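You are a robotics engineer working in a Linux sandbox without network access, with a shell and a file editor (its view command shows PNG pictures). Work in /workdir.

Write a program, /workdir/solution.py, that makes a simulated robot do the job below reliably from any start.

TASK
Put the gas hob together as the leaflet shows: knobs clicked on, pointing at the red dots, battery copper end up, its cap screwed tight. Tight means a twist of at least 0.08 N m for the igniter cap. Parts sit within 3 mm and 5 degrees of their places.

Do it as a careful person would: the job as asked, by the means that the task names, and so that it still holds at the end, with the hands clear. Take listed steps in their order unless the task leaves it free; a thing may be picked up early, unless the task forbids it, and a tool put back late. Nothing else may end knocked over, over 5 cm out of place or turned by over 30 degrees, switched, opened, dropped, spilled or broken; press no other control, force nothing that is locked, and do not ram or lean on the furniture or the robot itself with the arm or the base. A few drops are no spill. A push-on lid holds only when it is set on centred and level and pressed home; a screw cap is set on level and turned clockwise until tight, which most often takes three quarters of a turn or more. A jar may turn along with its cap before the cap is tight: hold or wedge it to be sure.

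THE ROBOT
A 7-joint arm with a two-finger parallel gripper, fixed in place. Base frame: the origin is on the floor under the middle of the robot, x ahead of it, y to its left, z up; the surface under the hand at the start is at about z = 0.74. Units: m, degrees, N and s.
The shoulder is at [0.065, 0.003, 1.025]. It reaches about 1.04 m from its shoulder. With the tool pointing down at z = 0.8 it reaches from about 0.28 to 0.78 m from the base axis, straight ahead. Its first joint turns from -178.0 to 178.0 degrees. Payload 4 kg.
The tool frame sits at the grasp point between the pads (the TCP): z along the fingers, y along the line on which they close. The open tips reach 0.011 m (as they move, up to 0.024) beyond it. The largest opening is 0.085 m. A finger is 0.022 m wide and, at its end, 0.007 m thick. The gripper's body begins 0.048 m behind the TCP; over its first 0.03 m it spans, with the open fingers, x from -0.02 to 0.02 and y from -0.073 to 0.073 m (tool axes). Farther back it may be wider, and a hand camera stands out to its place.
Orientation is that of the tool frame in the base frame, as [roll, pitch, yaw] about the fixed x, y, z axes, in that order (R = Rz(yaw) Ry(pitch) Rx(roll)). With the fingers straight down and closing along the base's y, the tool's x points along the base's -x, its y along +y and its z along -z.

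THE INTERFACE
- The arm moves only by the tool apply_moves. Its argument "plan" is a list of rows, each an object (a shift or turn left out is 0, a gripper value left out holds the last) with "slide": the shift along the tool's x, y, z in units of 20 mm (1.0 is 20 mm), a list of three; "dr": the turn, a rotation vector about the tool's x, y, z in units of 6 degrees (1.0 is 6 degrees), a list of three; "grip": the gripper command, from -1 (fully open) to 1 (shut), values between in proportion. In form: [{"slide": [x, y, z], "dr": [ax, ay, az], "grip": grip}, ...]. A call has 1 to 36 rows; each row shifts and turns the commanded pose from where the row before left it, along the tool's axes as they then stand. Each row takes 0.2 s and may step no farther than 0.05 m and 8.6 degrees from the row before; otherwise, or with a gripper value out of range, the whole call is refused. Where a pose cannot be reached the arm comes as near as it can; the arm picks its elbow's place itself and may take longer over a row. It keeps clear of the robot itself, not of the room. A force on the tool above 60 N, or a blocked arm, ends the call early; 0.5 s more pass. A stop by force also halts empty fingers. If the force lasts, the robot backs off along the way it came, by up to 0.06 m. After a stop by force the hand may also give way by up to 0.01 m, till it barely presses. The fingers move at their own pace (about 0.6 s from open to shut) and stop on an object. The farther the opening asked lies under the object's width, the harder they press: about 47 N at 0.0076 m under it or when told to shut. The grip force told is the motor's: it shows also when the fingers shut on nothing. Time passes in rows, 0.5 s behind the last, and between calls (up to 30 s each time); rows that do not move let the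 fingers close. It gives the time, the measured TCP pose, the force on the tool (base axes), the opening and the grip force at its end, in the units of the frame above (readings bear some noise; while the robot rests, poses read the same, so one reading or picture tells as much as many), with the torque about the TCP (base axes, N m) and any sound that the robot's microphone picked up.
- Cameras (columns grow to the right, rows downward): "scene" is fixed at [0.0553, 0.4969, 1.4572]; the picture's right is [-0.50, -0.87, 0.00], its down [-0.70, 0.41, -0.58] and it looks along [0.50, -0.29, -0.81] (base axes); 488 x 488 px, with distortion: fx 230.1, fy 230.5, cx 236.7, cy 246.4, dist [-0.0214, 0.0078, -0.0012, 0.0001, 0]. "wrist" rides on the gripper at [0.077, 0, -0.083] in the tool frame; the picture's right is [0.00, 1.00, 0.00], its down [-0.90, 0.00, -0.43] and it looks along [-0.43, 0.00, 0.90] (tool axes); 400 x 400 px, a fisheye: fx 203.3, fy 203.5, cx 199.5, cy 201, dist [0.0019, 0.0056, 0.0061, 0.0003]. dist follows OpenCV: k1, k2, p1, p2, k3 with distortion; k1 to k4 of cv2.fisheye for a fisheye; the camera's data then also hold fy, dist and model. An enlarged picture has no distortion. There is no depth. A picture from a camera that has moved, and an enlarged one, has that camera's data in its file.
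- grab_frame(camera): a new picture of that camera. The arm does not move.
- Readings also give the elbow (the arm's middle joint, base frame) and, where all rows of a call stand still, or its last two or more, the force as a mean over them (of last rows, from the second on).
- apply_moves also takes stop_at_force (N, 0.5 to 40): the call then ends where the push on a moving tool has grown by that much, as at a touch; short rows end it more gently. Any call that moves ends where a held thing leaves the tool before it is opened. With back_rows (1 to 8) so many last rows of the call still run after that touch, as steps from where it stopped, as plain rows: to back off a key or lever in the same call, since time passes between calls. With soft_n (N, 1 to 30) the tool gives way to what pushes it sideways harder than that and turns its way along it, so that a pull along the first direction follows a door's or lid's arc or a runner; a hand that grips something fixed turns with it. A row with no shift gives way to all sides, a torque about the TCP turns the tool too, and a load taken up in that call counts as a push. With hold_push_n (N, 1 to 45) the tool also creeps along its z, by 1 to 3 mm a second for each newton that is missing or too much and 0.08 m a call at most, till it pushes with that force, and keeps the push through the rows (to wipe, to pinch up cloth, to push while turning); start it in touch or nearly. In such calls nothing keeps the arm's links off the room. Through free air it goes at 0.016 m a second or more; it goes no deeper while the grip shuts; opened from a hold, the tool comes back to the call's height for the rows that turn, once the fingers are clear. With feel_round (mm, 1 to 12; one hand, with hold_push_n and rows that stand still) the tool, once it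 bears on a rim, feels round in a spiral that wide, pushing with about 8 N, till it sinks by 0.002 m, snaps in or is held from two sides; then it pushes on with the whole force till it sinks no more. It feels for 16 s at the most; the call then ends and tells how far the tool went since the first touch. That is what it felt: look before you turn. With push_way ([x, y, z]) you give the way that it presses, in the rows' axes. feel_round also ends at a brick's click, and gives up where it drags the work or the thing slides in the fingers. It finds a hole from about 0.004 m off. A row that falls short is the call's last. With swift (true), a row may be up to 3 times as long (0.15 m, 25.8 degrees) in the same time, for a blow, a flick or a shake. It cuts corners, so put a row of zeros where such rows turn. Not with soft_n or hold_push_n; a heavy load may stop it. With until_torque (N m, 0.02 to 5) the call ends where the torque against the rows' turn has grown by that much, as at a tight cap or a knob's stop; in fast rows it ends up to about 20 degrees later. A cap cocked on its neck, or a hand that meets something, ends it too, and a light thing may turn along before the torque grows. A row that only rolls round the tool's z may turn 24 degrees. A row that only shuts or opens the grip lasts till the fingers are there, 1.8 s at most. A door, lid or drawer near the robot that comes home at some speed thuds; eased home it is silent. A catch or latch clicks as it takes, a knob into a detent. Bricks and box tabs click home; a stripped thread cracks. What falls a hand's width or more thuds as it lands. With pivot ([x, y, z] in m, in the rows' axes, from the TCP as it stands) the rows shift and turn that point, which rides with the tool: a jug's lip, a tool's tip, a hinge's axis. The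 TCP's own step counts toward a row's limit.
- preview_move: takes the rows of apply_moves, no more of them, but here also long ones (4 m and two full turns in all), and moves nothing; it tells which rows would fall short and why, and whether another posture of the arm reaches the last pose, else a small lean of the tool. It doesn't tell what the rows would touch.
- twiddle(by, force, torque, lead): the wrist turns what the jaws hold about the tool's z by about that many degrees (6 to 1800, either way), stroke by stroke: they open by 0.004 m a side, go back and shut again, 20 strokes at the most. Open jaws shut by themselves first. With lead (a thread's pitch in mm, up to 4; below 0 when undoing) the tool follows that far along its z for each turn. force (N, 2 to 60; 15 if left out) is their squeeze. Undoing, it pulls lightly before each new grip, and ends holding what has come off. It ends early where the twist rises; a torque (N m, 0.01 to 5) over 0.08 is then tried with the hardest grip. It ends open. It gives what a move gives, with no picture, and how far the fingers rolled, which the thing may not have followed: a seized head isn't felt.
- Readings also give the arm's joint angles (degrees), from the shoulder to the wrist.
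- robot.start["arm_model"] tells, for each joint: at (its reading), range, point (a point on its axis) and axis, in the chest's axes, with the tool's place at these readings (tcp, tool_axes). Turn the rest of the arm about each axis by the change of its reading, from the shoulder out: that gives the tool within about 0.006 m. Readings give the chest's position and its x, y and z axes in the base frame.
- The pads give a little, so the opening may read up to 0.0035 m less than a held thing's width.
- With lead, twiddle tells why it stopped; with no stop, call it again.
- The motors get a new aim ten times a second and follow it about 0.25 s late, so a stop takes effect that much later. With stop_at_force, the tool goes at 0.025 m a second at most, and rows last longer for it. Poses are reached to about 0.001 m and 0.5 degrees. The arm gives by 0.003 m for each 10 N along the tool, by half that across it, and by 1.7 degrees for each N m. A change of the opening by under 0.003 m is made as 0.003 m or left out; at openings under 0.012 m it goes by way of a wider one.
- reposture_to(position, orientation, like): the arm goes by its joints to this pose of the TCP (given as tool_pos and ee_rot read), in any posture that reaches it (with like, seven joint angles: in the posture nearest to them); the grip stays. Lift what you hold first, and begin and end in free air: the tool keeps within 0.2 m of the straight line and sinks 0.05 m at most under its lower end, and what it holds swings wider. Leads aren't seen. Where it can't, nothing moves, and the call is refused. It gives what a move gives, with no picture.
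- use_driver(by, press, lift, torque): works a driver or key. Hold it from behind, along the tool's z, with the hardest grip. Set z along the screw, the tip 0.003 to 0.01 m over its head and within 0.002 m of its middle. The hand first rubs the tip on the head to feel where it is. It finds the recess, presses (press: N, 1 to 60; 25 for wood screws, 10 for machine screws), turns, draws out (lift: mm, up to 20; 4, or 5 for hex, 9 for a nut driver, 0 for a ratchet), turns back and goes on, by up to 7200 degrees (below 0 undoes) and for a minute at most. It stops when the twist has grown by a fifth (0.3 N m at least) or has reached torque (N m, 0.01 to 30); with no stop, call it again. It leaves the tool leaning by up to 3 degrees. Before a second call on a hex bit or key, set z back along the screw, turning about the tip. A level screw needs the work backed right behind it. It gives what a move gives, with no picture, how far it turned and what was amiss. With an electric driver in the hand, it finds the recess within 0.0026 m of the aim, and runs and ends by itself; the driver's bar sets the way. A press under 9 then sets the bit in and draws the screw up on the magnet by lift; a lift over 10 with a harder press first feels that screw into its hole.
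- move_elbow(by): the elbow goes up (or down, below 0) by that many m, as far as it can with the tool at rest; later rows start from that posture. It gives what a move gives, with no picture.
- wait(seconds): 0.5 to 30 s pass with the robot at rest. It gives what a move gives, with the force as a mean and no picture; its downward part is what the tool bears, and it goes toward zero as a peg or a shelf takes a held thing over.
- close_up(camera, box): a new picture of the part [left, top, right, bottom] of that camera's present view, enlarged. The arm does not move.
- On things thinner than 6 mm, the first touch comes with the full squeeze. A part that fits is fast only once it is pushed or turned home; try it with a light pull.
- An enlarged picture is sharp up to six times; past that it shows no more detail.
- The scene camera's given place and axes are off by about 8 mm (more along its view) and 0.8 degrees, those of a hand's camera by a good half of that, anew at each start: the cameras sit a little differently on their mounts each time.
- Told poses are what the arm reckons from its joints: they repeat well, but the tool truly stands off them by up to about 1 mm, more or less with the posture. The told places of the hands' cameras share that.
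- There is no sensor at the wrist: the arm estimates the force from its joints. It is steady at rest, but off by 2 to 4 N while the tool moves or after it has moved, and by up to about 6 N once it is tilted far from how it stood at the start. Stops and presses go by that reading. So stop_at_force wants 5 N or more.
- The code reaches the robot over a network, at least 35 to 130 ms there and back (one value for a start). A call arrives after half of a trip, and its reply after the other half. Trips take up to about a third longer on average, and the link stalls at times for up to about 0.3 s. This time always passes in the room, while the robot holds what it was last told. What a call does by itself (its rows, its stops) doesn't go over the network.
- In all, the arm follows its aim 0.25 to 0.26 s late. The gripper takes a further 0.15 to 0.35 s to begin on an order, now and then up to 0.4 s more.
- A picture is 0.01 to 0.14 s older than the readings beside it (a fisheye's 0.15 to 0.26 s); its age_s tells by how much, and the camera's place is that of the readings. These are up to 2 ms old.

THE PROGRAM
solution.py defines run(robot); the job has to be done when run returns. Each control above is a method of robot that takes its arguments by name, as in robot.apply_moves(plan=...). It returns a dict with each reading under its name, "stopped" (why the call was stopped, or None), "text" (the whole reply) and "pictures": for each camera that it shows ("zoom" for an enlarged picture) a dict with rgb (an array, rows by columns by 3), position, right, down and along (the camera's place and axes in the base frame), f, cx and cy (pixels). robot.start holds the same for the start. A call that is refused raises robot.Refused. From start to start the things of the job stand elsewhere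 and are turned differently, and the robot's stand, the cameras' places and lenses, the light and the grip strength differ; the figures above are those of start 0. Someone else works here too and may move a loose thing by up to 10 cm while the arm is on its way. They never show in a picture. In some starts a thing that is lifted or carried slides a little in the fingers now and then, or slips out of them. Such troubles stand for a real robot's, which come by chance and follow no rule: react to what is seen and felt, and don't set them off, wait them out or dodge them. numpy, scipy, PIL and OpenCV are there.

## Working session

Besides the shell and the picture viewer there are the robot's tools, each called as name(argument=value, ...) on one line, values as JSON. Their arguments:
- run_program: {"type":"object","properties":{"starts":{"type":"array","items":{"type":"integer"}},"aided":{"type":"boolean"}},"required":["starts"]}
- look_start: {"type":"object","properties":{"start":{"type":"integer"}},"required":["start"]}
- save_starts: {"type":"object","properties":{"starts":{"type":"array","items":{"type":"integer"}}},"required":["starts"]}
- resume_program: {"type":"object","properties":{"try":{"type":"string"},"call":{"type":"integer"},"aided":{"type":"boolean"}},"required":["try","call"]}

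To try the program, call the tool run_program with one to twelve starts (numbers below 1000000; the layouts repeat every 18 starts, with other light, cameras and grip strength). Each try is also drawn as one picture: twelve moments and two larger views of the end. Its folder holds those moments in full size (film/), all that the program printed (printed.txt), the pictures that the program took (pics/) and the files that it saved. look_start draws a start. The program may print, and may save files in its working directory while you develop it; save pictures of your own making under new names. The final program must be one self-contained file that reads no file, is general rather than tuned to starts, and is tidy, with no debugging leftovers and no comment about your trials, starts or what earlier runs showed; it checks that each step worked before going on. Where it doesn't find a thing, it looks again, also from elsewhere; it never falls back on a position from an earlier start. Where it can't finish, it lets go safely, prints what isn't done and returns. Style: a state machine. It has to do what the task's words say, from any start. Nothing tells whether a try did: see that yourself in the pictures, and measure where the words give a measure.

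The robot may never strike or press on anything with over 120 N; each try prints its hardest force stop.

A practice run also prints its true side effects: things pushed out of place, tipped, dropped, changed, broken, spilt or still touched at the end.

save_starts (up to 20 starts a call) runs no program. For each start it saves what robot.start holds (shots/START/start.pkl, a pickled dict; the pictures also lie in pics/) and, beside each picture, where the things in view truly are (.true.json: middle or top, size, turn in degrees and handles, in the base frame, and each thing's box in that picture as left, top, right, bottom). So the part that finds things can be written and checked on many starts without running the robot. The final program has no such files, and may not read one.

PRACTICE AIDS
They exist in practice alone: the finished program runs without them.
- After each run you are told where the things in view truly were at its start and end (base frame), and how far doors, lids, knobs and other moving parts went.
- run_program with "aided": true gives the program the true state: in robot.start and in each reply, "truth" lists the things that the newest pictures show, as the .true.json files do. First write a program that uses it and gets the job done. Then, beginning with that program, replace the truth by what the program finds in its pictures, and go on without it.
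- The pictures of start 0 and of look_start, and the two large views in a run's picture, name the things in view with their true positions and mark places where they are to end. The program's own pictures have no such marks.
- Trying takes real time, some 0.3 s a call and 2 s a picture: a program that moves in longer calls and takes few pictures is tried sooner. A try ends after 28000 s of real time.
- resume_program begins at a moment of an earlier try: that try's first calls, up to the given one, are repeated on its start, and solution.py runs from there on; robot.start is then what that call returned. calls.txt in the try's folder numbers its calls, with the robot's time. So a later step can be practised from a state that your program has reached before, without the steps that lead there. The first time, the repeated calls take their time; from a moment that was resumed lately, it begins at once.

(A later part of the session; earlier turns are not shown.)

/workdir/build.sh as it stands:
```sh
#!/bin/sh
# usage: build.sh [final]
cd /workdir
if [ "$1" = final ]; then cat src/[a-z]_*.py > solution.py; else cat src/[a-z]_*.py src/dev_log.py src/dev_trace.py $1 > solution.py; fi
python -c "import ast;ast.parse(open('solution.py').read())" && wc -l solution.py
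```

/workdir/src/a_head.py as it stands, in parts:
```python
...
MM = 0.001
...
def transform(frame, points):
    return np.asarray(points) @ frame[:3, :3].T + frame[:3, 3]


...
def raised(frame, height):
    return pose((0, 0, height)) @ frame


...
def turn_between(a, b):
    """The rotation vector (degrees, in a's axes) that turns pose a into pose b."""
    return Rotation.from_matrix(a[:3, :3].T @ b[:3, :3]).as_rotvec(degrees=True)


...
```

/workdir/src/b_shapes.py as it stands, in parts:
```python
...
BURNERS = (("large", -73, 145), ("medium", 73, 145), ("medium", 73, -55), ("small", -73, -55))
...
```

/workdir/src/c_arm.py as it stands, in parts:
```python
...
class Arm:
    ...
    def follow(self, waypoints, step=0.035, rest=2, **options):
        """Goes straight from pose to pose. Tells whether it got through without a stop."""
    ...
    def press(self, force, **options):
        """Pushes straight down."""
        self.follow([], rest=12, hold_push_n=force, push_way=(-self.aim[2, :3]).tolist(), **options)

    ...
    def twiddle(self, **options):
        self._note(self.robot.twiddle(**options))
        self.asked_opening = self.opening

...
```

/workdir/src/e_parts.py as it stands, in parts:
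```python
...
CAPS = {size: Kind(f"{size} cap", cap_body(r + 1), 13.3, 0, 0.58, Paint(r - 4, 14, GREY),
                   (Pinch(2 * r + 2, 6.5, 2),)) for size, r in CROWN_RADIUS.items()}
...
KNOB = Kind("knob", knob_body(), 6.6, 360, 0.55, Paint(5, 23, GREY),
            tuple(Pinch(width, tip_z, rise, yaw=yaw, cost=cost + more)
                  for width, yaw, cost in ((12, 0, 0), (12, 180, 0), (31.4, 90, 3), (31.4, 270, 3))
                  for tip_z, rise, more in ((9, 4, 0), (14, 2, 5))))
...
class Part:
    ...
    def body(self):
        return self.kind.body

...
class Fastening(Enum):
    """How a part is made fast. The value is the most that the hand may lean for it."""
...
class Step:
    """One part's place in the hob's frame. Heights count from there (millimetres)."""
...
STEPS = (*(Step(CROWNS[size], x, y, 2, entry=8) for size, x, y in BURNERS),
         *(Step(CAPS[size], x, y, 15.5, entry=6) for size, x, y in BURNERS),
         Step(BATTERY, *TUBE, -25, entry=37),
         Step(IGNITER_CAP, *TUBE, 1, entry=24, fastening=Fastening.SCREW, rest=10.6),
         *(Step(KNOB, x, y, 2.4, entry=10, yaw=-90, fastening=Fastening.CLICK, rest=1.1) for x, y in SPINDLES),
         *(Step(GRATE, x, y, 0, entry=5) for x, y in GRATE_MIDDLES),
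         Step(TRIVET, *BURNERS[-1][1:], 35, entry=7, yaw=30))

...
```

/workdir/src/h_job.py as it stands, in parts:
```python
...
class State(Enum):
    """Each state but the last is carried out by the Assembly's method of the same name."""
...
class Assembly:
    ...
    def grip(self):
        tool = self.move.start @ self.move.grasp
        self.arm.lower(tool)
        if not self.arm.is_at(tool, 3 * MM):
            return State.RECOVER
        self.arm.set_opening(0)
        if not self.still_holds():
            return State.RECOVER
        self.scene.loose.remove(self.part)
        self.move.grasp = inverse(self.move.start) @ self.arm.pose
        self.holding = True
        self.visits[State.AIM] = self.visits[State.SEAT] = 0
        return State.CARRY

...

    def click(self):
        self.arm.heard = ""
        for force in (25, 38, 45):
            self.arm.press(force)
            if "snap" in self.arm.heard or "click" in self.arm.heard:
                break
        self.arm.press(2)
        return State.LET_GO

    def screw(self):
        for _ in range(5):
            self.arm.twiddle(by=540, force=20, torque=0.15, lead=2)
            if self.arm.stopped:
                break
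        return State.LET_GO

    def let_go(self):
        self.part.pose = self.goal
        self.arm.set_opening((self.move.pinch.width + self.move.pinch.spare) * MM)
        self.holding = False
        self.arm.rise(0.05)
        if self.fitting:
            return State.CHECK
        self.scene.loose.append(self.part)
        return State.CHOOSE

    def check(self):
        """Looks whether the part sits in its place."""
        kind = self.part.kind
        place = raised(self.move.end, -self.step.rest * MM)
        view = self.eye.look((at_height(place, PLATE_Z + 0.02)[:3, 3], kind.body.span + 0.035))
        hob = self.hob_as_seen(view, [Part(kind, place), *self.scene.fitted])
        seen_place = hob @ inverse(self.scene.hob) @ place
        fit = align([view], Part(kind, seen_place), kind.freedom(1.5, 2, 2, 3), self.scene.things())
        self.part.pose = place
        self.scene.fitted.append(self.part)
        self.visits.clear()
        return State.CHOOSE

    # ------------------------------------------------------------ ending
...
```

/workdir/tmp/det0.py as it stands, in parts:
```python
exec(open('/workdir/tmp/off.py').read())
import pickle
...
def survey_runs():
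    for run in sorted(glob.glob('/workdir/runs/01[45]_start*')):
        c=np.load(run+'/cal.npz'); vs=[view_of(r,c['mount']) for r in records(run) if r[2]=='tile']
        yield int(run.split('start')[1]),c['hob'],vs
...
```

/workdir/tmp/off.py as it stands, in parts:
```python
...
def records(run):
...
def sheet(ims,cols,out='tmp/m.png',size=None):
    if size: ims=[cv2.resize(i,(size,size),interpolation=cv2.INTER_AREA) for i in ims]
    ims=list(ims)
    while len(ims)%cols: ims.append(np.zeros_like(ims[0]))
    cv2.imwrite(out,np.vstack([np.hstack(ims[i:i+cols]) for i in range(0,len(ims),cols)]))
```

```bash
cd /workdir; python - <<'E'
s=open('/workdir/src/e_parts.py').read()
s=s.replace('Step(CAPS[size], x, y, 15.5, entry=6)','Step(CAPS[size], x, y, 14.7, entry=6)')
s=s.replace('fastening=Fastening.SCREW, rest=10.6)','fastening=Fastening.SCREW, rest=3)')
s=s.replace('Step(KNOB, x, y, 2.4, entry=10,','Step(KNOB, x, y, 2.0, entry=10,')
s=s.replace('*BURNERS[-1][1:], 35, entry=7','*BURNERS[-1][1:], 34.3, entry=7')
open('/workdir/src/e_parts.py','w').write(s)
s=open('/workdir/src/h_job.py').read()
s=s.replace('''        self.holding = True
''','''        self.holding, self.arm.heard = True, ""
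''')
old=s[s.index('    def click(self)'):s.index('    def let_go')]
new='''    def click(self):
        """Presses the knob home. Where no snap is heard, a light pull tells whether it is fast."""
        for force in (25, 38, 45):
            if "snap" not in self.arm.heard:
                self.arm.press(force)
        self.arm.press(2)
        if "snap" in self.arm.heard or not self.arm.follow([raised(self.arm.aim, 0.02)], MM, 0, stop_at_force=6):
            return State.LET_GO
        return State.AIM

    def screw(self):
        """Turns the cap until the twist rises, and once more to be sure of it."""
        stops = 0
        for _ in range(7):
            self.arm.twiddle(by=360, force=20, torque=0.15, lead=2)
            stops = stops + 1 if "twist" in self.arm.stopped else 0
            if stops == 2:
                break
        return State.LET_GO

'''
s=s.replace(old,new)
s=s.replace('''        self.part.pose = place
        self.scene.fitted.append(self.part)
        self.visits.clear()
        return State.CHOOSE
''','''        if fit.support < kind.least_support - 0.05:
            self.dropped = True
            return State.RECOVER
        shifts = transform(fit.pose - seen_place, kind.body.edges)
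        if np.linalg.norm(shifts, axis=1).max() > 2.8 * MM or np.linalg.norm(turn_between(seen_place, fit.pose)) > 4:
            self.scene.loose.append(Part(kind, fit.pose))
        else:
            self.scene.fitted.append(Part(kind, place))
            self.visits.clear()
        return State.CHOOSE
''')
open('/workdir/src/h_job.py','w').write(s)
E
./build.sh
cat > tmp/summ.py <<'E'
import sys,re,ast,glob
import numpy as np
for d in sys.argv[1:]:
    L=open(d+'/log.txt').read().split('\n'); cur=''; out=[]; call=''
    for l in L:
        if not l.startswith('   #'):
            if l: call=l.split()[0]
            if 'left the tool' in l or 'REFUSED' in l or 'out of reach' in l or 'above 60' in l or 'blocked' in l: out.append(f'{call} {cur}: '+re.sub(r' \[[^]]*\] F.* w ',' w ',l)[len(call):220])
            m=re.search(r"'heard', '([^']*)'",l)
            if m and m[1]!='snap': out.append(f'{call} {cur}: heard {m[1]}')
            if 'feel_round' in l: out.append(f'{call} {cur}: feel')
            if 'twidd' in l: out.append('tw'+re.search(r"rolled', '([^']*)'",l)[1]+('!' if 'twist' in l else ''))
            continue
        l=l[5:]
        m=re.search(r'==== (.*) at (\[.*\]) fitting (\w+) pinch (.*) cost',l)
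        if m: cur=m[1].replace('burner ','').replace('medium','med').replace('large','lg').replace('small','sm')
        m=re.match(r'(\w+) (?:fit )?s([\d.]+) v([\d.]+) d (\[.*?\]) r (\[.*\])',l)
        if m:
            dd=np.array(ast.literal_eval(m[4])); r=np.array(ast.literal_eval(m[5])); s=float(m[2])
            if m[1]=='held' and (abs(dd).max()>1.8 or abs(r).max()>2.5 or s<0.65): out.append(f'{call} {cur}: held s{s} {dd.tolist()} {r.tolist()}')
            if m[1]=='check' and (abs(dd).max()>1.5 or abs(r).max()>2 or s<0.68): out.append(f'{call} {cur}: CHECK s{s} {dd.tolist()} {r.tolist()}')
            if m[1]=='approach' and (abs(dd).max()>2 or s<0.7): out.append(f'{call} {cur}: approach s{s} {dd.tolist()}')
        m=re.match(r'(\w+) -> (\w+) \S+ ?(.*)',l)
        if m:
            if m[2] in('RECOVER',) or (m[1],m[2]) in (('seat','AIM'),('click','AIM'),('approach','CHOOSE'),('choose','CHOOSE'),('choose','SURVEY'),('plan','CHOOSE'),('calibrate','FIND_HOB')): out.append(f'{call} {cur}: {m[1]}->{m[2]} {m[3][:30]}')
            if m[1]=='seat' and cur=='igniter cap' and m[2]=='SCREW': out.append('ign '+m[3][12:])
    txt=open(d+'/printed.txt').read().strip()[-300:]
    print('==',d,call,'calls:',txt); 
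    if len(out)>26: out=out[:22]+['...']+out[-3:]
    print('   '+'\n   '.join(out).replace('\n   tw',' tw'))
E
python tmp/summ.py runs/016_start1
```

```text
1256 solution.py
== runs/016_start1 311 calls: The hob is put together.
   ign -4.5 tw540.0 tw540.0 tw41.0!
   234 knob: held s0.89 [0.3, -0.3, -2.4] [4.1, 0.2, 0.4]
   258 knob: feel
```

run_program(starts=[0,2,3,4,5,6])

```text
start 0: the program ran to its end; ended at 1143 s after 452 calls; force stops 0; side effects: none; picture: runs/017_start0/film.png
truly, at the start (base frame, m): large burner crown middle [0.282, 0.378, 0.749], turned 8.0 degrees; large burner cap middle [0.407, -0.358, 0.747], turned -2.0 degrees; medium burner crown middle [0.375, 0.481, 0.749], turned 31.0 degrees; medium burner cap middle [0.371, -0.261, 0.747], turned 2.0 degrees; small burner crown middle [0.281, 0.263, 0.749], turned -128.0 degrees; small burner cap middle [0.287, -0.296, 0.747], turned -7.0 degrees; medium burner crown middle [0.388, 0.379, 0.749], turned -96.0 degrees; medium burner cap middle [0.327, -0.368, 0.747], turned -99.0 degrees; pan grate middle [0.611, 0.427, 0.761], turned -92.0 degrees; pan grate middle [0.611, -0.332, 0.761], turned -87.0 degrees; coffee pot trivet middle [0.484, -0.545, 0.746], turned -70.0 degrees; igniter battery middle [0.39, -0.442, 0.765], turned 93.0 degrees; hob knob middle [0.275, 0.599, 0.751], turned -63.0 degrees; hob knob middle [0.354, 0.626, 0.751], turned -180.0 degrees; hob knob middle [0.537, 0.69, 0.751], turned -9.0 degrees; hob knob middle [0.599, 0.582, 0.751], turned 147.0 degrees
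truly, at the end (base frame, m): large burner crown middle [0.427, 0.196, 0.821], turned -37.0 degrees; large burner cap middle [0.427, 0.195, 0.832], turned 74.0 degrees; medium burner crown middle [0.573, -0.005, 0.821], turned -30.0 degrees; medium burner cap middle [0.573, 0.195, 0.832], turned 77.0 degrees; small burner crown middle [0.427, -0.005, 0.821], turned -158.0 degrees; small burner cap middle [0.427, -0.005, 0.832], turned 53.0 degrees; medium burner crown middle [0.573, 0.196, 0.821], turned -133.0 degrees; medium burner cap middle [0.574, -0.005, 0.832], turned -39.0 degrees; pan grate middle [0.501, 0.195, 0.831], turned -90.0 degrees; pan grate middle [0.501, -0.005, 0.831], turned -90.0 degrees; coffee pot trivet middle [0.484, -0.545, 0.746], turned -70.0 degrees; hob knob middle [0.5, -0.155, 0.824], turned -90.0 degrees; hob knob middle [0.439, -0.155, 0.824], turned -90.0 degrees; hob knob middle [0.378, -0.155, 0.824], turned -90.0 degrees; hob knob middle [0.561, -0.155, 0.824], turned -90.0 degrees; igniter cap middle [0.622, -0.155, 0.828], turned 30.0 degrees
Not done: grate, trivet

start 2: the program ran to its end; ended at 1048 s after 409 calls; force stops 0; side effects: none; picture: runs/017_start2/film.png
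truly, at the start (base frame, m): large burner crown middle [0.275, 0.228, 0.749], turned 177.0 degrees; large burner cap middle [0.367, -0.44, 0.747], turned -115.0 degrees; medium burner crown middle [0.263, 0.428, 0.749], turned -19.0 degrees; medium burner cap middle [0.346, -0.296, 0.747], turned -89.0 degrees; small burner crown middle [0.27, 0.319, 0.749], turned -114.0 degrees; small burner cap middle [0.292, -0.205, 0.747], turned 177.0 degrees; medium burner crown middle [0.341, 0.371, 0.749], turned -6.0 degrees; medium burner cap middle [0.272, -0.398, 0.747], turned 131.0 degrees; pan grate middle [0.618, 0.435, 0.761], turned -89.0 degrees; pan grate middle [0.627, -0.378, 0.761], turned -88.0 degrees; coffee pot trivet middle [0.333, -0.568, 0.746], turned -9.0 degrees; igniter battery middle [0.509, -0.504, 0.765], turned 121.0 degrees; hob knob middle [0.4, 0.489, 0.751], turned -79.0 degrees; hob knob middle [0.285, 0.58, 0.751], turned 33.0 degrees; hob knob middle [0.355, 0.545, 0.751], turned -175.0 degrees; hob knob middle [0.528, 0.628, 0.751], turned 103.0 degrees
truly, at the end (base frame, m): large burner crown middle [0.427, 0.145, 0.821], turned 162.0 degrees; large burner cap middle [0.427, 0.145, 0.832], turned -40.0 degrees; medium burner crown middle [0.573, -0.054, 0.821], turned -79.0 degrees; medium burner cap middle [0.573, 0.145, 0.832], turned 2.0 degrees; small burner crown middle [0.428, -0.055, 0.821], turned 172.0 degrees; small burner cap middle [0.428, -0.055, 0.832], turned 176.0 degrees; medium burner crown middle [0.573, 0.146, 0.821], turned -51.0 degrees; medium burner cap middle [0.573, -0.055, 0.832], turned -170.0 degrees; pan grate middle [0.5, 0.146, 0.831], turned -90.0 degrees; pan grate middle [0.501, 0.145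, 0.873], turned -90.0 degrees; coffee pot trivet middle [0.333, -0.568, 0.746], turned -9.0 degrees; hob knob middle [0.561, -0.205, 0.824], turned -91.0 degrees; hob knob middle [0.439, -0.205, 0.824], turned -90.0 degrees; hob knob middle [0.5, -0.205, 0.824], turned -90.0 degrees; hob knob middle [0.378, -0.205, 0.824], turned -90.0 degrees; igniter cap middle [0.622, -0.205, 0.828], turned -19.0 degrees
Not done: grate, grate, trivet

start 3: the program ran to its end; ended at 1132 s after 455 calls; force stops 0; side effects: none; picture: runs/017_start3/film.png
truly, at the start (base frame, m): large burner crown middle [0.226, 0.419, 0.749], turned 66.0 degrees; large burner cap middle [0.352, -0.336, 0.747], turned 177.0 degrees; medium burner crown middle [0.237, 0.541, 0.749], turned 165.0 degrees; medium burner cap middle [0.345, -0.253, 0.747], turned -111.0 degrees; small burner crown middle [0.221, 0.214, 0.749], turned -165.0 degrees; small burner cap middle [0.236, -0.17, 0.747], turned -91.0 degrees; medium burner crown middle [0.317, 0.428, 0.749], turned -62.0 degrees; medium burner cap middle [0.252, -0.274, 0.747], turned -94.0 degrees; pan grate middle [0.646, 0.503, 0.761], turned -80.0 degrees; pan grate middle [0.599, -0.292, 0.761], turned -98.0 degrees; coffee pot trivet middle [0.241, -0.403, 0.746], turned 1.0 degrees; igniter battery middle [0.499, -0.473, 0.765], turned -72.0 degrees; hob knob middle [0.217, 0.636, 0.751], turned 65.0 degrees; hob knob middle [0.377, 0.538, 0.751], turned 35.0 degrees; hob knob middle [0.354, 0.673, 0.751], turned -28.0 degrees; hob knob middle [0.547, 0.689, 0.751], turned 18.0 degrees
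truly, at the end (base frame, m): large burner crown middle [0.378, 0.245, 0.821], turned 6.0 degrees; large burner cap middle [0.378, 0.245, 0.832], turned -92.0 degrees; medium burner crown middle [0.524, 0.045, 0.821], turned 90.0 degrees; medium burner cap middle [0.523, 0.244, 0.832], turned -36.0 degrees; small burner crown middle [0.377, 0.045, 0.821], turned 149.0 degrees; small burner cap middle [0.378, 0.045, 0.832], turned -77.0 degrees; medium burner crown middle [0.523, 0.245, 0.821], turned -107.0 degrees; medium burner cap middle [0.523, 0.045, 0.832], turned -34.0 degrees; pan grate middle [0.45, 0.245, 0.831], turned -90.0 degrees; pan grate middle [0.451, 0.245, 0.873], turned -90.0 degrees; coffee pot trivet middle [0.241, -0.403, 0.746], turned 1.0 degrees; hob knob middle [0.45, -0.105, 0.824], turned -90.0 degrees; hob knob middle [0.511, -0.105, 0.824], turned -90.0 degrees; hob knob middle [0.328, -0.105, 0.824], turned -89.0 degrees; hob knob middle [0.389, -0.105, 0.824], turned -89.0 degrees; igniter cap middle [0.572, -0.105, 0.828], turned 0.0 degrees
Not done: grate, grate, trivet

start 4: the program ran to its end; ended at 768 s after 313 calls; force stops 0; side effects: none; picture: runs/017_start4/film.png
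truly, at the start (base frame, m): large burner crown middle [0.223, 0.271, 0.749], turned 92.0 degrees; large burner cap middle [0.366, -0.446, 0.747], turned -94.0 degrees; medium burner crown middle [0.224, 0.386, 0.749], turned 15.0 degrees; medium burner cap middle [0.295, -0.335, 0.747], turned -25.0 degrees; small burner crown middle [0.589, 0.533, 0.749], turned -157.0 degrees; small burner cap middle [0.231, -0.222, 0.747], turned 147.0 degrees; medium burner crown middle [0.372, 0.338, 0.749], turned -106.0 degrees; medium burner cap middle [0.263, -0.436, 0.747], turned 132.0 degrees; pan grate middle [0.572, 0.372, 0.761], turned -88.0 degrees; pan grate middle [0.588, -0.394, 0.761], turned -95.0 degrees; coffee pot trivet middle [0.27, -0.608, 0.746], turned 62.0 degrees; igniter battery middle [0.418, -0.546, 0.765], turned 170.0 degrees; hob knob middle [0.294, 0.515, 0.751], turned 70.0 degrees; hob knob middle [0.342, 0.417, 0.751], turned -128.0 degrees; hob knob middle [0.351, 0.508, 0.751], turned -2.0 degrees; hob knob middle [0.382, 0.635, 0.751], turned -104.0 degrees
truly, at the end (base frame, m): large burner crown middle [0.377, 0.145, 0.821], turned 62.0 degrees; large burner cap middle [0.377, 0.144, 0.832], turned -4.0 degrees; medium burner cap middle [0.523, 0.145, 0.832], turned 51.0 degrees; small burner crown middle [0.377, -0.055, 0.821], turned 143.0 degrees; small burner cap middle [0.378, -0.055, 0.832], turned 147.0 degrees; medium burner cap middle [0.523, -0.055, 0.832], turned -169.0 degrees; pan grate middle [0.451, 0.145, 0.831], turned -90.0 degrees; pan grate middle [0.451, -0.055, 0.831], turned -90.0 degrees; coffee pot trivet middle [0.377, -0.055, 0.85], turned 90.0 degrees; hob knob middle [0.389, -0.205, 0.824],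 turned -90.0 degrees; hob knob middle [0.511, -0.205, 0.824], turned -90.0 degrees; hob knob middle [0.45, -0.205, 0.824], turned -91.0 degrees; hob knob middle [0.328, -0.205, 0.824], turned -90.0 degrees; igniter cap middle [0.572, -0.205, 0.828], turned 164.0 degrees; table gas hob middle [0.461, 0.003, 0.783], turned -90.0 degrees
The hob is put together.

start 5: the program ran to its end; ended at 930 s after 378 calls; force stops 0; side effects: none; picture: runs/017_start5/film.png
truly, at the start (base frame, m): large burner crown middle [0.371, 0.39, 0.749], turned 176.0 degrees; large burner cap middle [0.404, -0.385, 0.747], turned -133.0 degrees; medium burner crown middle [0.286, 0.345, 0.749], turned 54.0 degrees; medium burner cap middle [0.405, -0.263, 0.747], turned -110.0 degrees; small burner crown middle [0.291, 0.251, 0.749], turned 19.0 degrees; small burner cap middle [0.301, -0.296, 0.747], turned -29.0 degrees; medium burner crown middle [0.28, 0.102, 0.749], turned 120.0 degrees; medium burner cap middle [0.305, -0.38, 0.747], turned 111.0 degrees; pan grate middle [0.613, 0.463, 0.761], turned -80.0 degrees; pan grate middle [0.637, -0.367, 0.761], turned -90.0 degrees; coffee pot trivet middle [0.344, -0.538, 0.746], turned 118.0 degrees; igniter battery middle [0.5, -0.515, 0.765], turned -106.0 degrees; hob knob middle [0.318, 0.496, 0.751], turned 8.0 degrees; hob knob middle [0.333, 0.556, 0.751], turned 43.0 degrees; hob knob middle [0.418, 0.647, 0.751], turned -134.0 degrees; hob knob middle [0.663, 0.628, 0.751], turned 60.0 degrees
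truly, at the end (base frame, m): large burner crown middle [0.427, 0.195, 0.821], turned 146.0 degrees; large burner cap middle [0.427, 0.195, 0.832], turned -58.0 degrees; medium burner crown middle [0.573, -0.005, 0.821], turned -21.0 degrees; medium burner cap middle [0.574, 0.195, 0.832], turned -34.0 degrees; small burner crown middle [0.427, -0.004, 0.821], turned 4.0 degrees; small burner cap middle [0.428, -0.005, 0.832], turned 16.0 degrees; medium burner crown middle [0.573, 0.196, 0.821], turned 105.0 degrees; medium burner cap middle [0.573, -0.005, 0.832], turned 171.0 degrees; pan grate middle [0.501, 0.195, 0.831], turned -90.0 degrees; pan grate middle [0.501, -0.005, 0.831], turned -90.0 degrees; coffee pot trivet middle [0.428, -0.005, 0.85], turned 149.0 degrees; hob knob middle [0.561, -0.155, 0.824], turned -90.0 degrees; hob knob middle [0.5, -0.155, 0.824], turned -90.0 degrees; hob knob middle [0.439, -0.155, 0.824], turned -90.0 degrees; hob knob middle [0.378, -0.155, 0.824], turned -90.0 degrees; igniter cap middle [0.622, -0.155, 0.828], turned 112.0 degrees
The hob is put together.

start 6: the program ran to its end; ended at 551 s after 249 calls; force stops 0; side effects: none; picture: runs/017_start6/film.png
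truly, at the start (base frame, m): large burner crown middle [0.358, 0.338, 0.749], turned 4.0 degrees; large burner cap middle [0.445, -0.41, 0.747], turned -90.0 degrees; medium burner crown middle [0.333, 0.237, 0.749], turned -133.0 degrees; medium burner cap middle [0.451, -0.312, 0.747], turned -84.0 degrees; small burner crown middle [0.54, 0.339, 0.749], turned -167.0 degrees; small burner cap middle [0.342, -0.214, 0.747], turned -78.0 degrees; medium burner crown middle [0.419, 0.632, 0.749], turned -125.0 degrees; medium burner cap middle [0.355, -0.416, 0.747], turned -60.0 degrees; pan grate middle [0.806, 0.377, 0.761], turned -87.0 degrees; pan grate middle [0.644, -0.419, 0.761], turned -92.0 degrees; coffee pot trivet middle [0.371, -0.611, 0.746], turned 104.0 degrees; igniter battery middle [0.544, -0.665, 0.765], turned -6.0 degrees; hob knob middle [0.357, 0.504, 0.751], turned -16.0 degrees; hob knob middle [0.345, 0.446, 0.751], turned 178.0 degrees; hob knob middle [0.43, 0.559, 0.751], turned 8.0 degrees; hob knob middle [0.596, 0.498, 0.751], turned -144.0 degrees
truly, at the end (base frame, m): 
Not done: small cap, battery, igniter cap, knob, knob, knob, knob, grate, grate, trivet
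```

```bash
cd /workdir; python tmp/summ.py runs/017_start*
```

```text
== runs/017_start0 452 calls: Not done: grate, trivet
   55 med crown:  apply plan=6 t130.8 [388.9, 378.1, 854.8] w 38.9 g 2.1 q [49, 37, 0, 91, -1, 52, -4] stopped in row 5: the held thing left the tool; the commande 
   55 med crown: carry->RECOVER 
   198 igniter cap: feel
   ign 2.3 tw360.0 tw360.0 tw322.0! tw2.0!
   227 knob: held s0.97 [0.4, -0.2, -5.4] [0.3, -2.4, 0.1]
   243 knob: held s0.89 [0.5, -0.5, -1.9] [4.6, 0.2, 0.2]
   289 knob: grip->RECOVER 
   305 knob: feel
   319 grate: held s0.59 [0.1, -0.3, -0.8] [-0.1, -0.0, -0.2]
   329 grate: approach s0.65 [-0.9, 0.9, 0.0]
   334 grate: held s0.51 [-0.1, -0.3, -0.1] [0.0, -0.0, -0.0]
   334 grate: aim->RECOVER 
   341 grate: choose->CHOOSE 
   341 grate: choose->SURVEY 
   369 grate: choose->SURVEY 
   394 grate: choose->SURVEY 
   422 grate: choose->SURVEY 
   449 grate: choose->SURVEY 
== runs/017_start2 409 calls: Not done: grate, grate, trivet
   ign 2.0 tw360.0 tw360.0 tw322.0! tw2.0!
   198 knob: grip->RECOVER 
   211 knob: held s0.89 [0.3, -0.4, -1.8] [4.5, 0.2, 0.3]
   270 knob: CHECK s0.83 [0.2, -0.1, -0.2] [2.4, -0.3, -0.4]
   279 grate: held s0.51 [-3.3, -0.2, -2.5] [0.2, 6.1, 0.1]
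   279 grate: aim->RECOVER 
   289 grate: approach s0.67 [-0.7, -0.2, 0.0]
   294 grate: held s0.57 [0.1, 0.3, -0.7] [0.1, -0.0, 0.1]
   295 grate: aim->RECOVER 
   300 grate: choose->SURVEY 
   326 grate: choose->SURVEY 
   353 grate: choose->SURVEY 
   380 grate: choose->SURVEY 
   406 grate: choose->SURVEY 
== runs/017_start3 455 calls: Not done: grate, grate, trivet
   55 med crown:  apply plan=6 t129.8 [317.9, 428.4, 876.9] w 38.3 g 1.5 q [60, 35, 2, 90, -2, 55, 3] stopped in row 6: the held thing left the tool; the commande 
   55 med crown: carry->RECOVER 
   ign 2.0 tw360.0 tw360.0 tw327.0! tw2.0!
   200 knob: held s0.91 [-0.2, 0.3, -8.1] [-0.0, -1.9, 0.0]
   203 knob: feel
   221 knob: feel
   233 knob: grip->RECOVER 
   295 knob: CHECK s0.81 [0.2, 0.1, 0.7] [1.3, 0.1, 2.1]
   299 grate: approach s0.68 [0.1, -0.0, 0.0]
   309 grate: CHECK s0.57 [-0.2, 0.4, -1.0] [-0.2, 0.0, 0.1]
   309 grate: check->RECOVER 
   318 grate: approach s0.61 [-0.5, 0.3, 0.0]
   318 grate: approach->CHOOSE 
   322 grate: approach s0.6 [-0.7, 0.5, 0.0]
   322 grate: approach->CHOOSE 
   326 grate: approach s0.57 [-0.7, 0.3, 0.0]
   326 grate: approach->CHOOSE 
   330 grate: approach s0.63 [-0.4, 0.3, 0.0]
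   ...
   396 grate: choose->SURVEY 
   424 grate: choose->SURVEY 
   452 grate: choose->SURVEY 
== runs/017_start4 313 calls: The hob is put together.
   187 igniter cap: feel
   ign 2.0 tw360.0 tw360.0 tw327.0! tw2.0!
   204 knob: held s0.89 [0.7, 0.1, -1.3] [4.0, 0.5, 0.2]
   223 knob: held s0.89 [-0.0, -0.2, -1.4] [4.0, -0.3, 0.6]
   271 grate: approach s0.67 [-0.1, 0.2, 0.0]
   276 grate: held s0.58 [-0.6, 0.4, 0.2] [0.1, 0.1, 0.2]
   281 grate: CHECK s0.66 [0.6, 0.0, -0.6] [0.1, -0.0, -0.1]
   290 grate: held s0.61 [0.1, 0.2, 0.2] [0.0, -0.1, 0.1]
   295 grate: CHECK s0.64 [0.3, 0.2, 0.2] [-0.9, 0.2, -0.0]
== runs/017_start5 378 calls: The hob is put together.
   ign 2.2 tw360.0 tw360.0 tw322.0! tw2.0!
   203 knob: held s0.9 [0.9, 0.2, -0.9] [3.5, 0.6, 0.3]
   285 grate: held s0.6 [0.1, -0.1, -0.6] [0.2, -0.2, 0.0]
   290 grate: CHECK s0.67 [0.5, 0.1, -0.5] [0.0, 0.4, -0.2]
   295 grate: approach s0.6 [-0.2, 0.1, 0.0]
   295 grate: approach->CHOOSE 
   299 grate: approach s0.61 [-0.3, 0.1, 0.0]
   299 grate: approach->CHOOSE 
   303 grate: approach s0.61 [-0.3, -0.0, 0.0]
   303 grate: approach->CHOOSE 
   307 grate: approach s0.59 [-0.5, -0.1, 0.0]
   307 grate: approach->CHOOSE 
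   311 grate: approach s0.59 [-0.5, 0.2, 0.0]
   311 grate: approach->CHOOSE 
   315 grate: approach s0.61 [-0.3, -0.0, 0.0]
   315 grate: approach->CHOOSE 
   319 grate: approach s0.58 [-0.4, -0.1, 0.0]
   319 grate: approach->CHOOSE 
   ...
   351 grate: approach s0.63 [-0.2, -0.1, 0.0]
   356 grate: held s0.58 [0.6, -0.1, 0.0] [-0.0, 0.1, 0.1]
   361 grate: CHECK s0.62 [0.3, 0.7, 0.0] [-0.9, 0.2, 0.1]
== runs/017_start6 249 calls: Not done: small cap, battery, igniter cap, knob, knob, knob, knob, grate, grate, trivet
   68 med crown:  apply plan=6 t153.9 [417.7, 627.9, 879.0] w 29.6 g 2.3 q [58, 59, -7, 42, 7, 69, -3] stopped in row 6: the held thing left the tool; the commande [('heard', 'thud')]
   68 med crown: heard thud
   68 med crown: carry->RECOVER 
   150 sm cap:  apply plan=6 t331.9 [341.4, -213.5, 853.7] w 0.8 g 2.9 q [-35, 22, 4, 120, -2, 37, 25] stopped in row 5: the held thing left the tool; the commande 
   150 sm cap: carry->RECOVER 
   158 sm cap: approach s0.55 [1.3, -0.7, 0.0]
   158 sm cap: approach->CHOOSE 
   162 sm cap: approach s0.51 [1.4, -0.4, 0.0]
   162 sm cap: approach->CHOOSE 
   166 sm cap: approach s0.54 [1.7, -0.4, 0.0]
   166 sm cap: approach->CHOOSE 
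   170 sm cap: approach s0.54 [1.8, -0.5, 0.0]
   170 sm cap: approach->CHOOSE 
   174 sm cap: approach s0.54 [2.5, -1.4, 0.0]
   174 sm cap: approach->CHOOSE 
   178 sm cap: approach s0.51 [1.5, -1.0, 0.0]
   178 sm cap: approach->CHOOSE 
   182 sm cap: approach s0.51 [1.7, -0.8, 0.0]
   182 sm cap: approach->CHOOSE 
   186 sm cap: approach s0.5 [1.7, -0.7, 0.0]
   186 sm cap: approach->CHOOSE 
   190 sm cap: approach s0.51 [1.6, -0.4, 0.0]
   ...
   242 sm cap: approach->CHOOSE 
   246 sm cap: approach s0.51 [1.8, -0.8, 0.0]
   246 sm cap: approach->CHOOSE 
```

```bash
cd /workdir; cat > tmp/pics.py <<'E'
# usage: pics.py cols size run:call run:call ...   (nearest zoom picture at or after that call)
exec(open('/workdir/tmp/off.py').read())
ims=[]
for a in sys.argv[3:]:
    run,call=a.split(':'); run=glob.glob('/workdir/runs/'+run.replace('_','_start'))[0]
    for c in call.split(','):
        r=[r for r in records(run) if r[1]>=int(c)][0]
        im=cv2.imread(r[0][:-5]+'.png'); im=cv2.resize(im,(int(sys.argv[2]),)*2,interpolation=cv2.INTER_CUBIC); cv2.putText(im,f'{a.split(":")[0]} {r[1]} {r[2]}',(3,14),0,0.5,(255,255,0),1); ims.append(im)
sheet(ims,int(sys.argv[1]))
E
python tmp/pics.py 4 400 017_6:147,153,158 017_6:71 017_0:334,329 017_2:279 017_3:309; grep -A6 -B4 "grip -> RECOVER" runs/017_start[023]/log.txt -h | grep -v "close_up\|^--" | cut -c1-240 | head -30; tail -5 runs/017_start6/log.txt | cut -c1-250
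```

```text
   # approach fit s0.96 v1.00 d [0.2, -0.0, 0.0] r [0.0, 0.0, -0.1]
   # approach -> GRIP 0.1s 
288 apply plan=16 stop_at_force=6 t754.1 [289.4, 499.6, 772.3] [179.8, 0.1, 30.2] F [2.9, 0.0, -0.3] M [-0.1, 0.24, 0.18] w 28.0 g 0.1 q [62, 50, -5, 83, 6, 47, -39]  
289 apply plan=3 t755.8 [289.4, 499.6, 772.6] [179.8, 0.0, 30.2] F [3.0, 0.1, -0.3] M [-0.09, 0.26, 0.17] w 0.0 g 37.0 q [62, 50, -5, 83, 6, 47, -39]  
   # grip -> RECOVER 0.0s 
290 apply plan=3 t757.4 [289.4, 499.6, 772.6] [179.8, 0.0, 30.2] F [2.9, 0.1, -0.2] M [-0.1, 0.25, 0.17] w 28.0 g 0.0 q [62, 50, -5, 83, 6, 47, -39]  
291 apply plan=12 t760.3 [289.9, 499.2, 910.6] [179.8, 0.0, 30.2] F [2.1, -0.2, -0.7] M [0.07, 0.14, 0.07] w 28.0 g 0.1 q [62, 39, -6, 76, 4, 66, -38]  
292 apply plan=10 t762.9 [277.2, 473.2, 1079.7] [-179.8, -10.8, 65.2] F [2.6, -1.4, 0.3] M [0.22, 0.11, 0.05] w 28.0 g 0.0 q [55, 22, -15, 75, 6, 73, -5]  
   # recover -> CHOOSE 2.2s [('trivet', 0.482, -0.546, 0.74, 0.94), ('grate', 0.612, 0.425, 0.74, 0.83), ('grate', 0.61, -0.333, 0.74, 0.78), ('knob', 0.309, 0.429, 0.74, 0.77)]
294 apply plan=7 t767.1 [293.7, 403.1, 1079.9] [-179.8, -8.5, 59.9] F [0.8, 0.2, -0.2] M [-0.29, -0.03, 0.02] w 28.0 g 0.1 q [49, 16, -14, 83, 4, 73, -4]  
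   # approach fit s0.92 v1.00 d [-0.4, -0.1, 0.0] r [0.0, 0.0, -0.6]
   # approach -> GRIP 0.1s 
197 apply plan=16 stop_at_force=6 t535.4 [399.4, 489.2, 771.9] [179.8, 0.0, 10.5] F [-1.2, 1.2, 0.3] M [-0.35, -0.06, 0.17] w 47.6 g 0.0 q [53, 55, -5, 72, 5, 54, -48]  
198 apply plan=3 t537.0 [399.3, 488.9, 772.1] [179.8, 0.0, 10.5] F [-1.9, 0.6, -0.4] M [-0.16, -0.15, 0.08] w 0.0 g 31.3 q [53, 55, -5, 72, 5, 54, -48]  
   # grip -> RECOVER 0.0s 
199 apply plan=3 t538.7 [399.3, 488.9, 772.2] [179.8, 0.0, 10.5] F [-1.8, 0.6, -0.5] M [-0.15, -0.14, 0.08] w 47.6 g 0.1 q [53, 55, -5, 72, 5, 54, -48]  
200 apply plan=12 t541.7 [399.5, 488.8, 909.9] [179.8, 0.0, 10.5] F [0.4, 0.9, 0.5] M [-0.06, 0.19, 0.0] w 47.2 g 0.1 q [53, 45, -5, 64, 4, 71, -47]  
201 apply plan=11 t544.6 [382.6, 463.7, 1079.8] [-179.6, -13.0, 54.9] F [-1.6, -0.9, 0.1] M [0.18, -0.07, -0.07] w 47.2 g 0.0 q [45, 27, -16, 68, 8, 73, -6]  
   # recover -> CHOOSE 1.0s [('trivet', 0.333, -0.568, 0.74, 0.91), ('knob', 0.285, 0.581, 0.74, 0.87), ('grate', 0.618, 0.435, 0.74, 0.82), ('knob', 0.354, 0.545, 0.74, 0.81), ('grate', 0.627, -0.377, 0.74, 0.79), ('knob', 0.527, 0.628, 0.
203 apply plan=7 t547.8 [315.0, 429.2, 1079.8] [180.0, -10.2, 59.2] F [1.9, -1.1, -0.5] M [0.32, 0.33, 0.07] w 47.2 g 0.0 q [46, 20, -18, 78, 7, 73, -6]  
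   # approach fit s0.90 v1.00 d [0.0, -0.6, 0.0] r [0.0, 0.0, -0.1]
   # approach -> GRIP 0.1s 
232 apply plan=16 stop_at_force=6 t619.4 [352.2, 669.2, 772.6] [180.0, -9.7, 61.7] F [-1.2, 0.4, -0.3] M [-0.12, -0.17, 0.02] w 47.2 g 0.0 q [67, 66, 2, 45, -1, 59, -5]  
233 apply plan=3 t621.1 [352.5, 668.7, 773.3] [179.9, -10.1, 61.7] F [-1.3, 0.6, -0.5] M [-0.12, -0.1, -0.05] w 0.0 g 32.5 q [67, 66, 2, 46, 0, 58, -5]  
   # grip -> RECOVER 0.0s 
234 apply plan=3 t622.9 [352.5, 668.7, 773.3] [179.9, -10.1, 61.7] F [-1.3, 0.5, -0.6] M [-0.13, -0.11, -0.04] w 47.5 g 0.1 q [67, 66, 2, 46, 0, 58, -5]  
235 apply plan=12 t625.8 [352.3, 669.3, 910.2] [179.9, -10.1, 61.7] F [-0.5, 1.5, -1.5] M [-0.21, -0.08, -0.03] w 47.5 g 0.0 q [67, 60, 1, 35, 0, 76, -5]  
236 apply plan=11 t628.7 [300.3, 549.7, 1080.2] [180.0, -18.9, 66.0] F [-1.2, 1.8, -0.9] M [-0.42, -0.16, -0.08] w 47.5 g 0.0 q [67, 26, 1, 69, 0, 66, 0]  
   # recover -> CHOOSE 1.7s [('trivet', 0.241, -0.403, 0.74, 0.92), ('knob', 0.548, 0.689, 0.74, 0.8), ('grate', 0.6, -0.292, 0.74, 0.8), ('grate', 0.646, 0.503, 0.74, 0.73), ('knob', 0.348, 0.735, 0.74, 0.7)]
238 apply plan=8 t632.6 [406.0, 489.3, 1079.8] [-179.7, -21.8, 54.9] F [-1.3, 0.7, -0.3] M [-0.2, -0.14, 0.01] w 47.5 g 0.0 q [56, 24, 3, 73, -2, 61, 2]  
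   # approach -> CHOOSE 0.1s 
247 apply plan=3 t545.3 [333.1, -270.2, 826.7] [179.9, 0.0, -29.9] F [0.9, 0.0, -0.8] M [0.17, 0.15, 0.08] w 60.0 g 0.1 q [-37, 29, 10, 116, -8, 36, 23]  
248 apply plan=8 t547.5 [333.3, -270.1, 910.0] [179.9, 0.0, -29.9] F [0.5, 0.5, -1.1] M [-0.17, -0.12, 0.1] w 60.0 g 0.0 q [-35, 20, 12, 110, -5, 50, 20]  
249 apply plan=14 t550.8 [420.9, -0.4, 1079.7] [-179.9, -3.7, -0.2] F [-0.9, -0.2, -1.2] M [-0.05, -0.23, 0.19] w 60.0 g 0.0 q [-6, 4, -6, 96, 0, 76, 0]  
   # finish -> DONE 0.0s 
```

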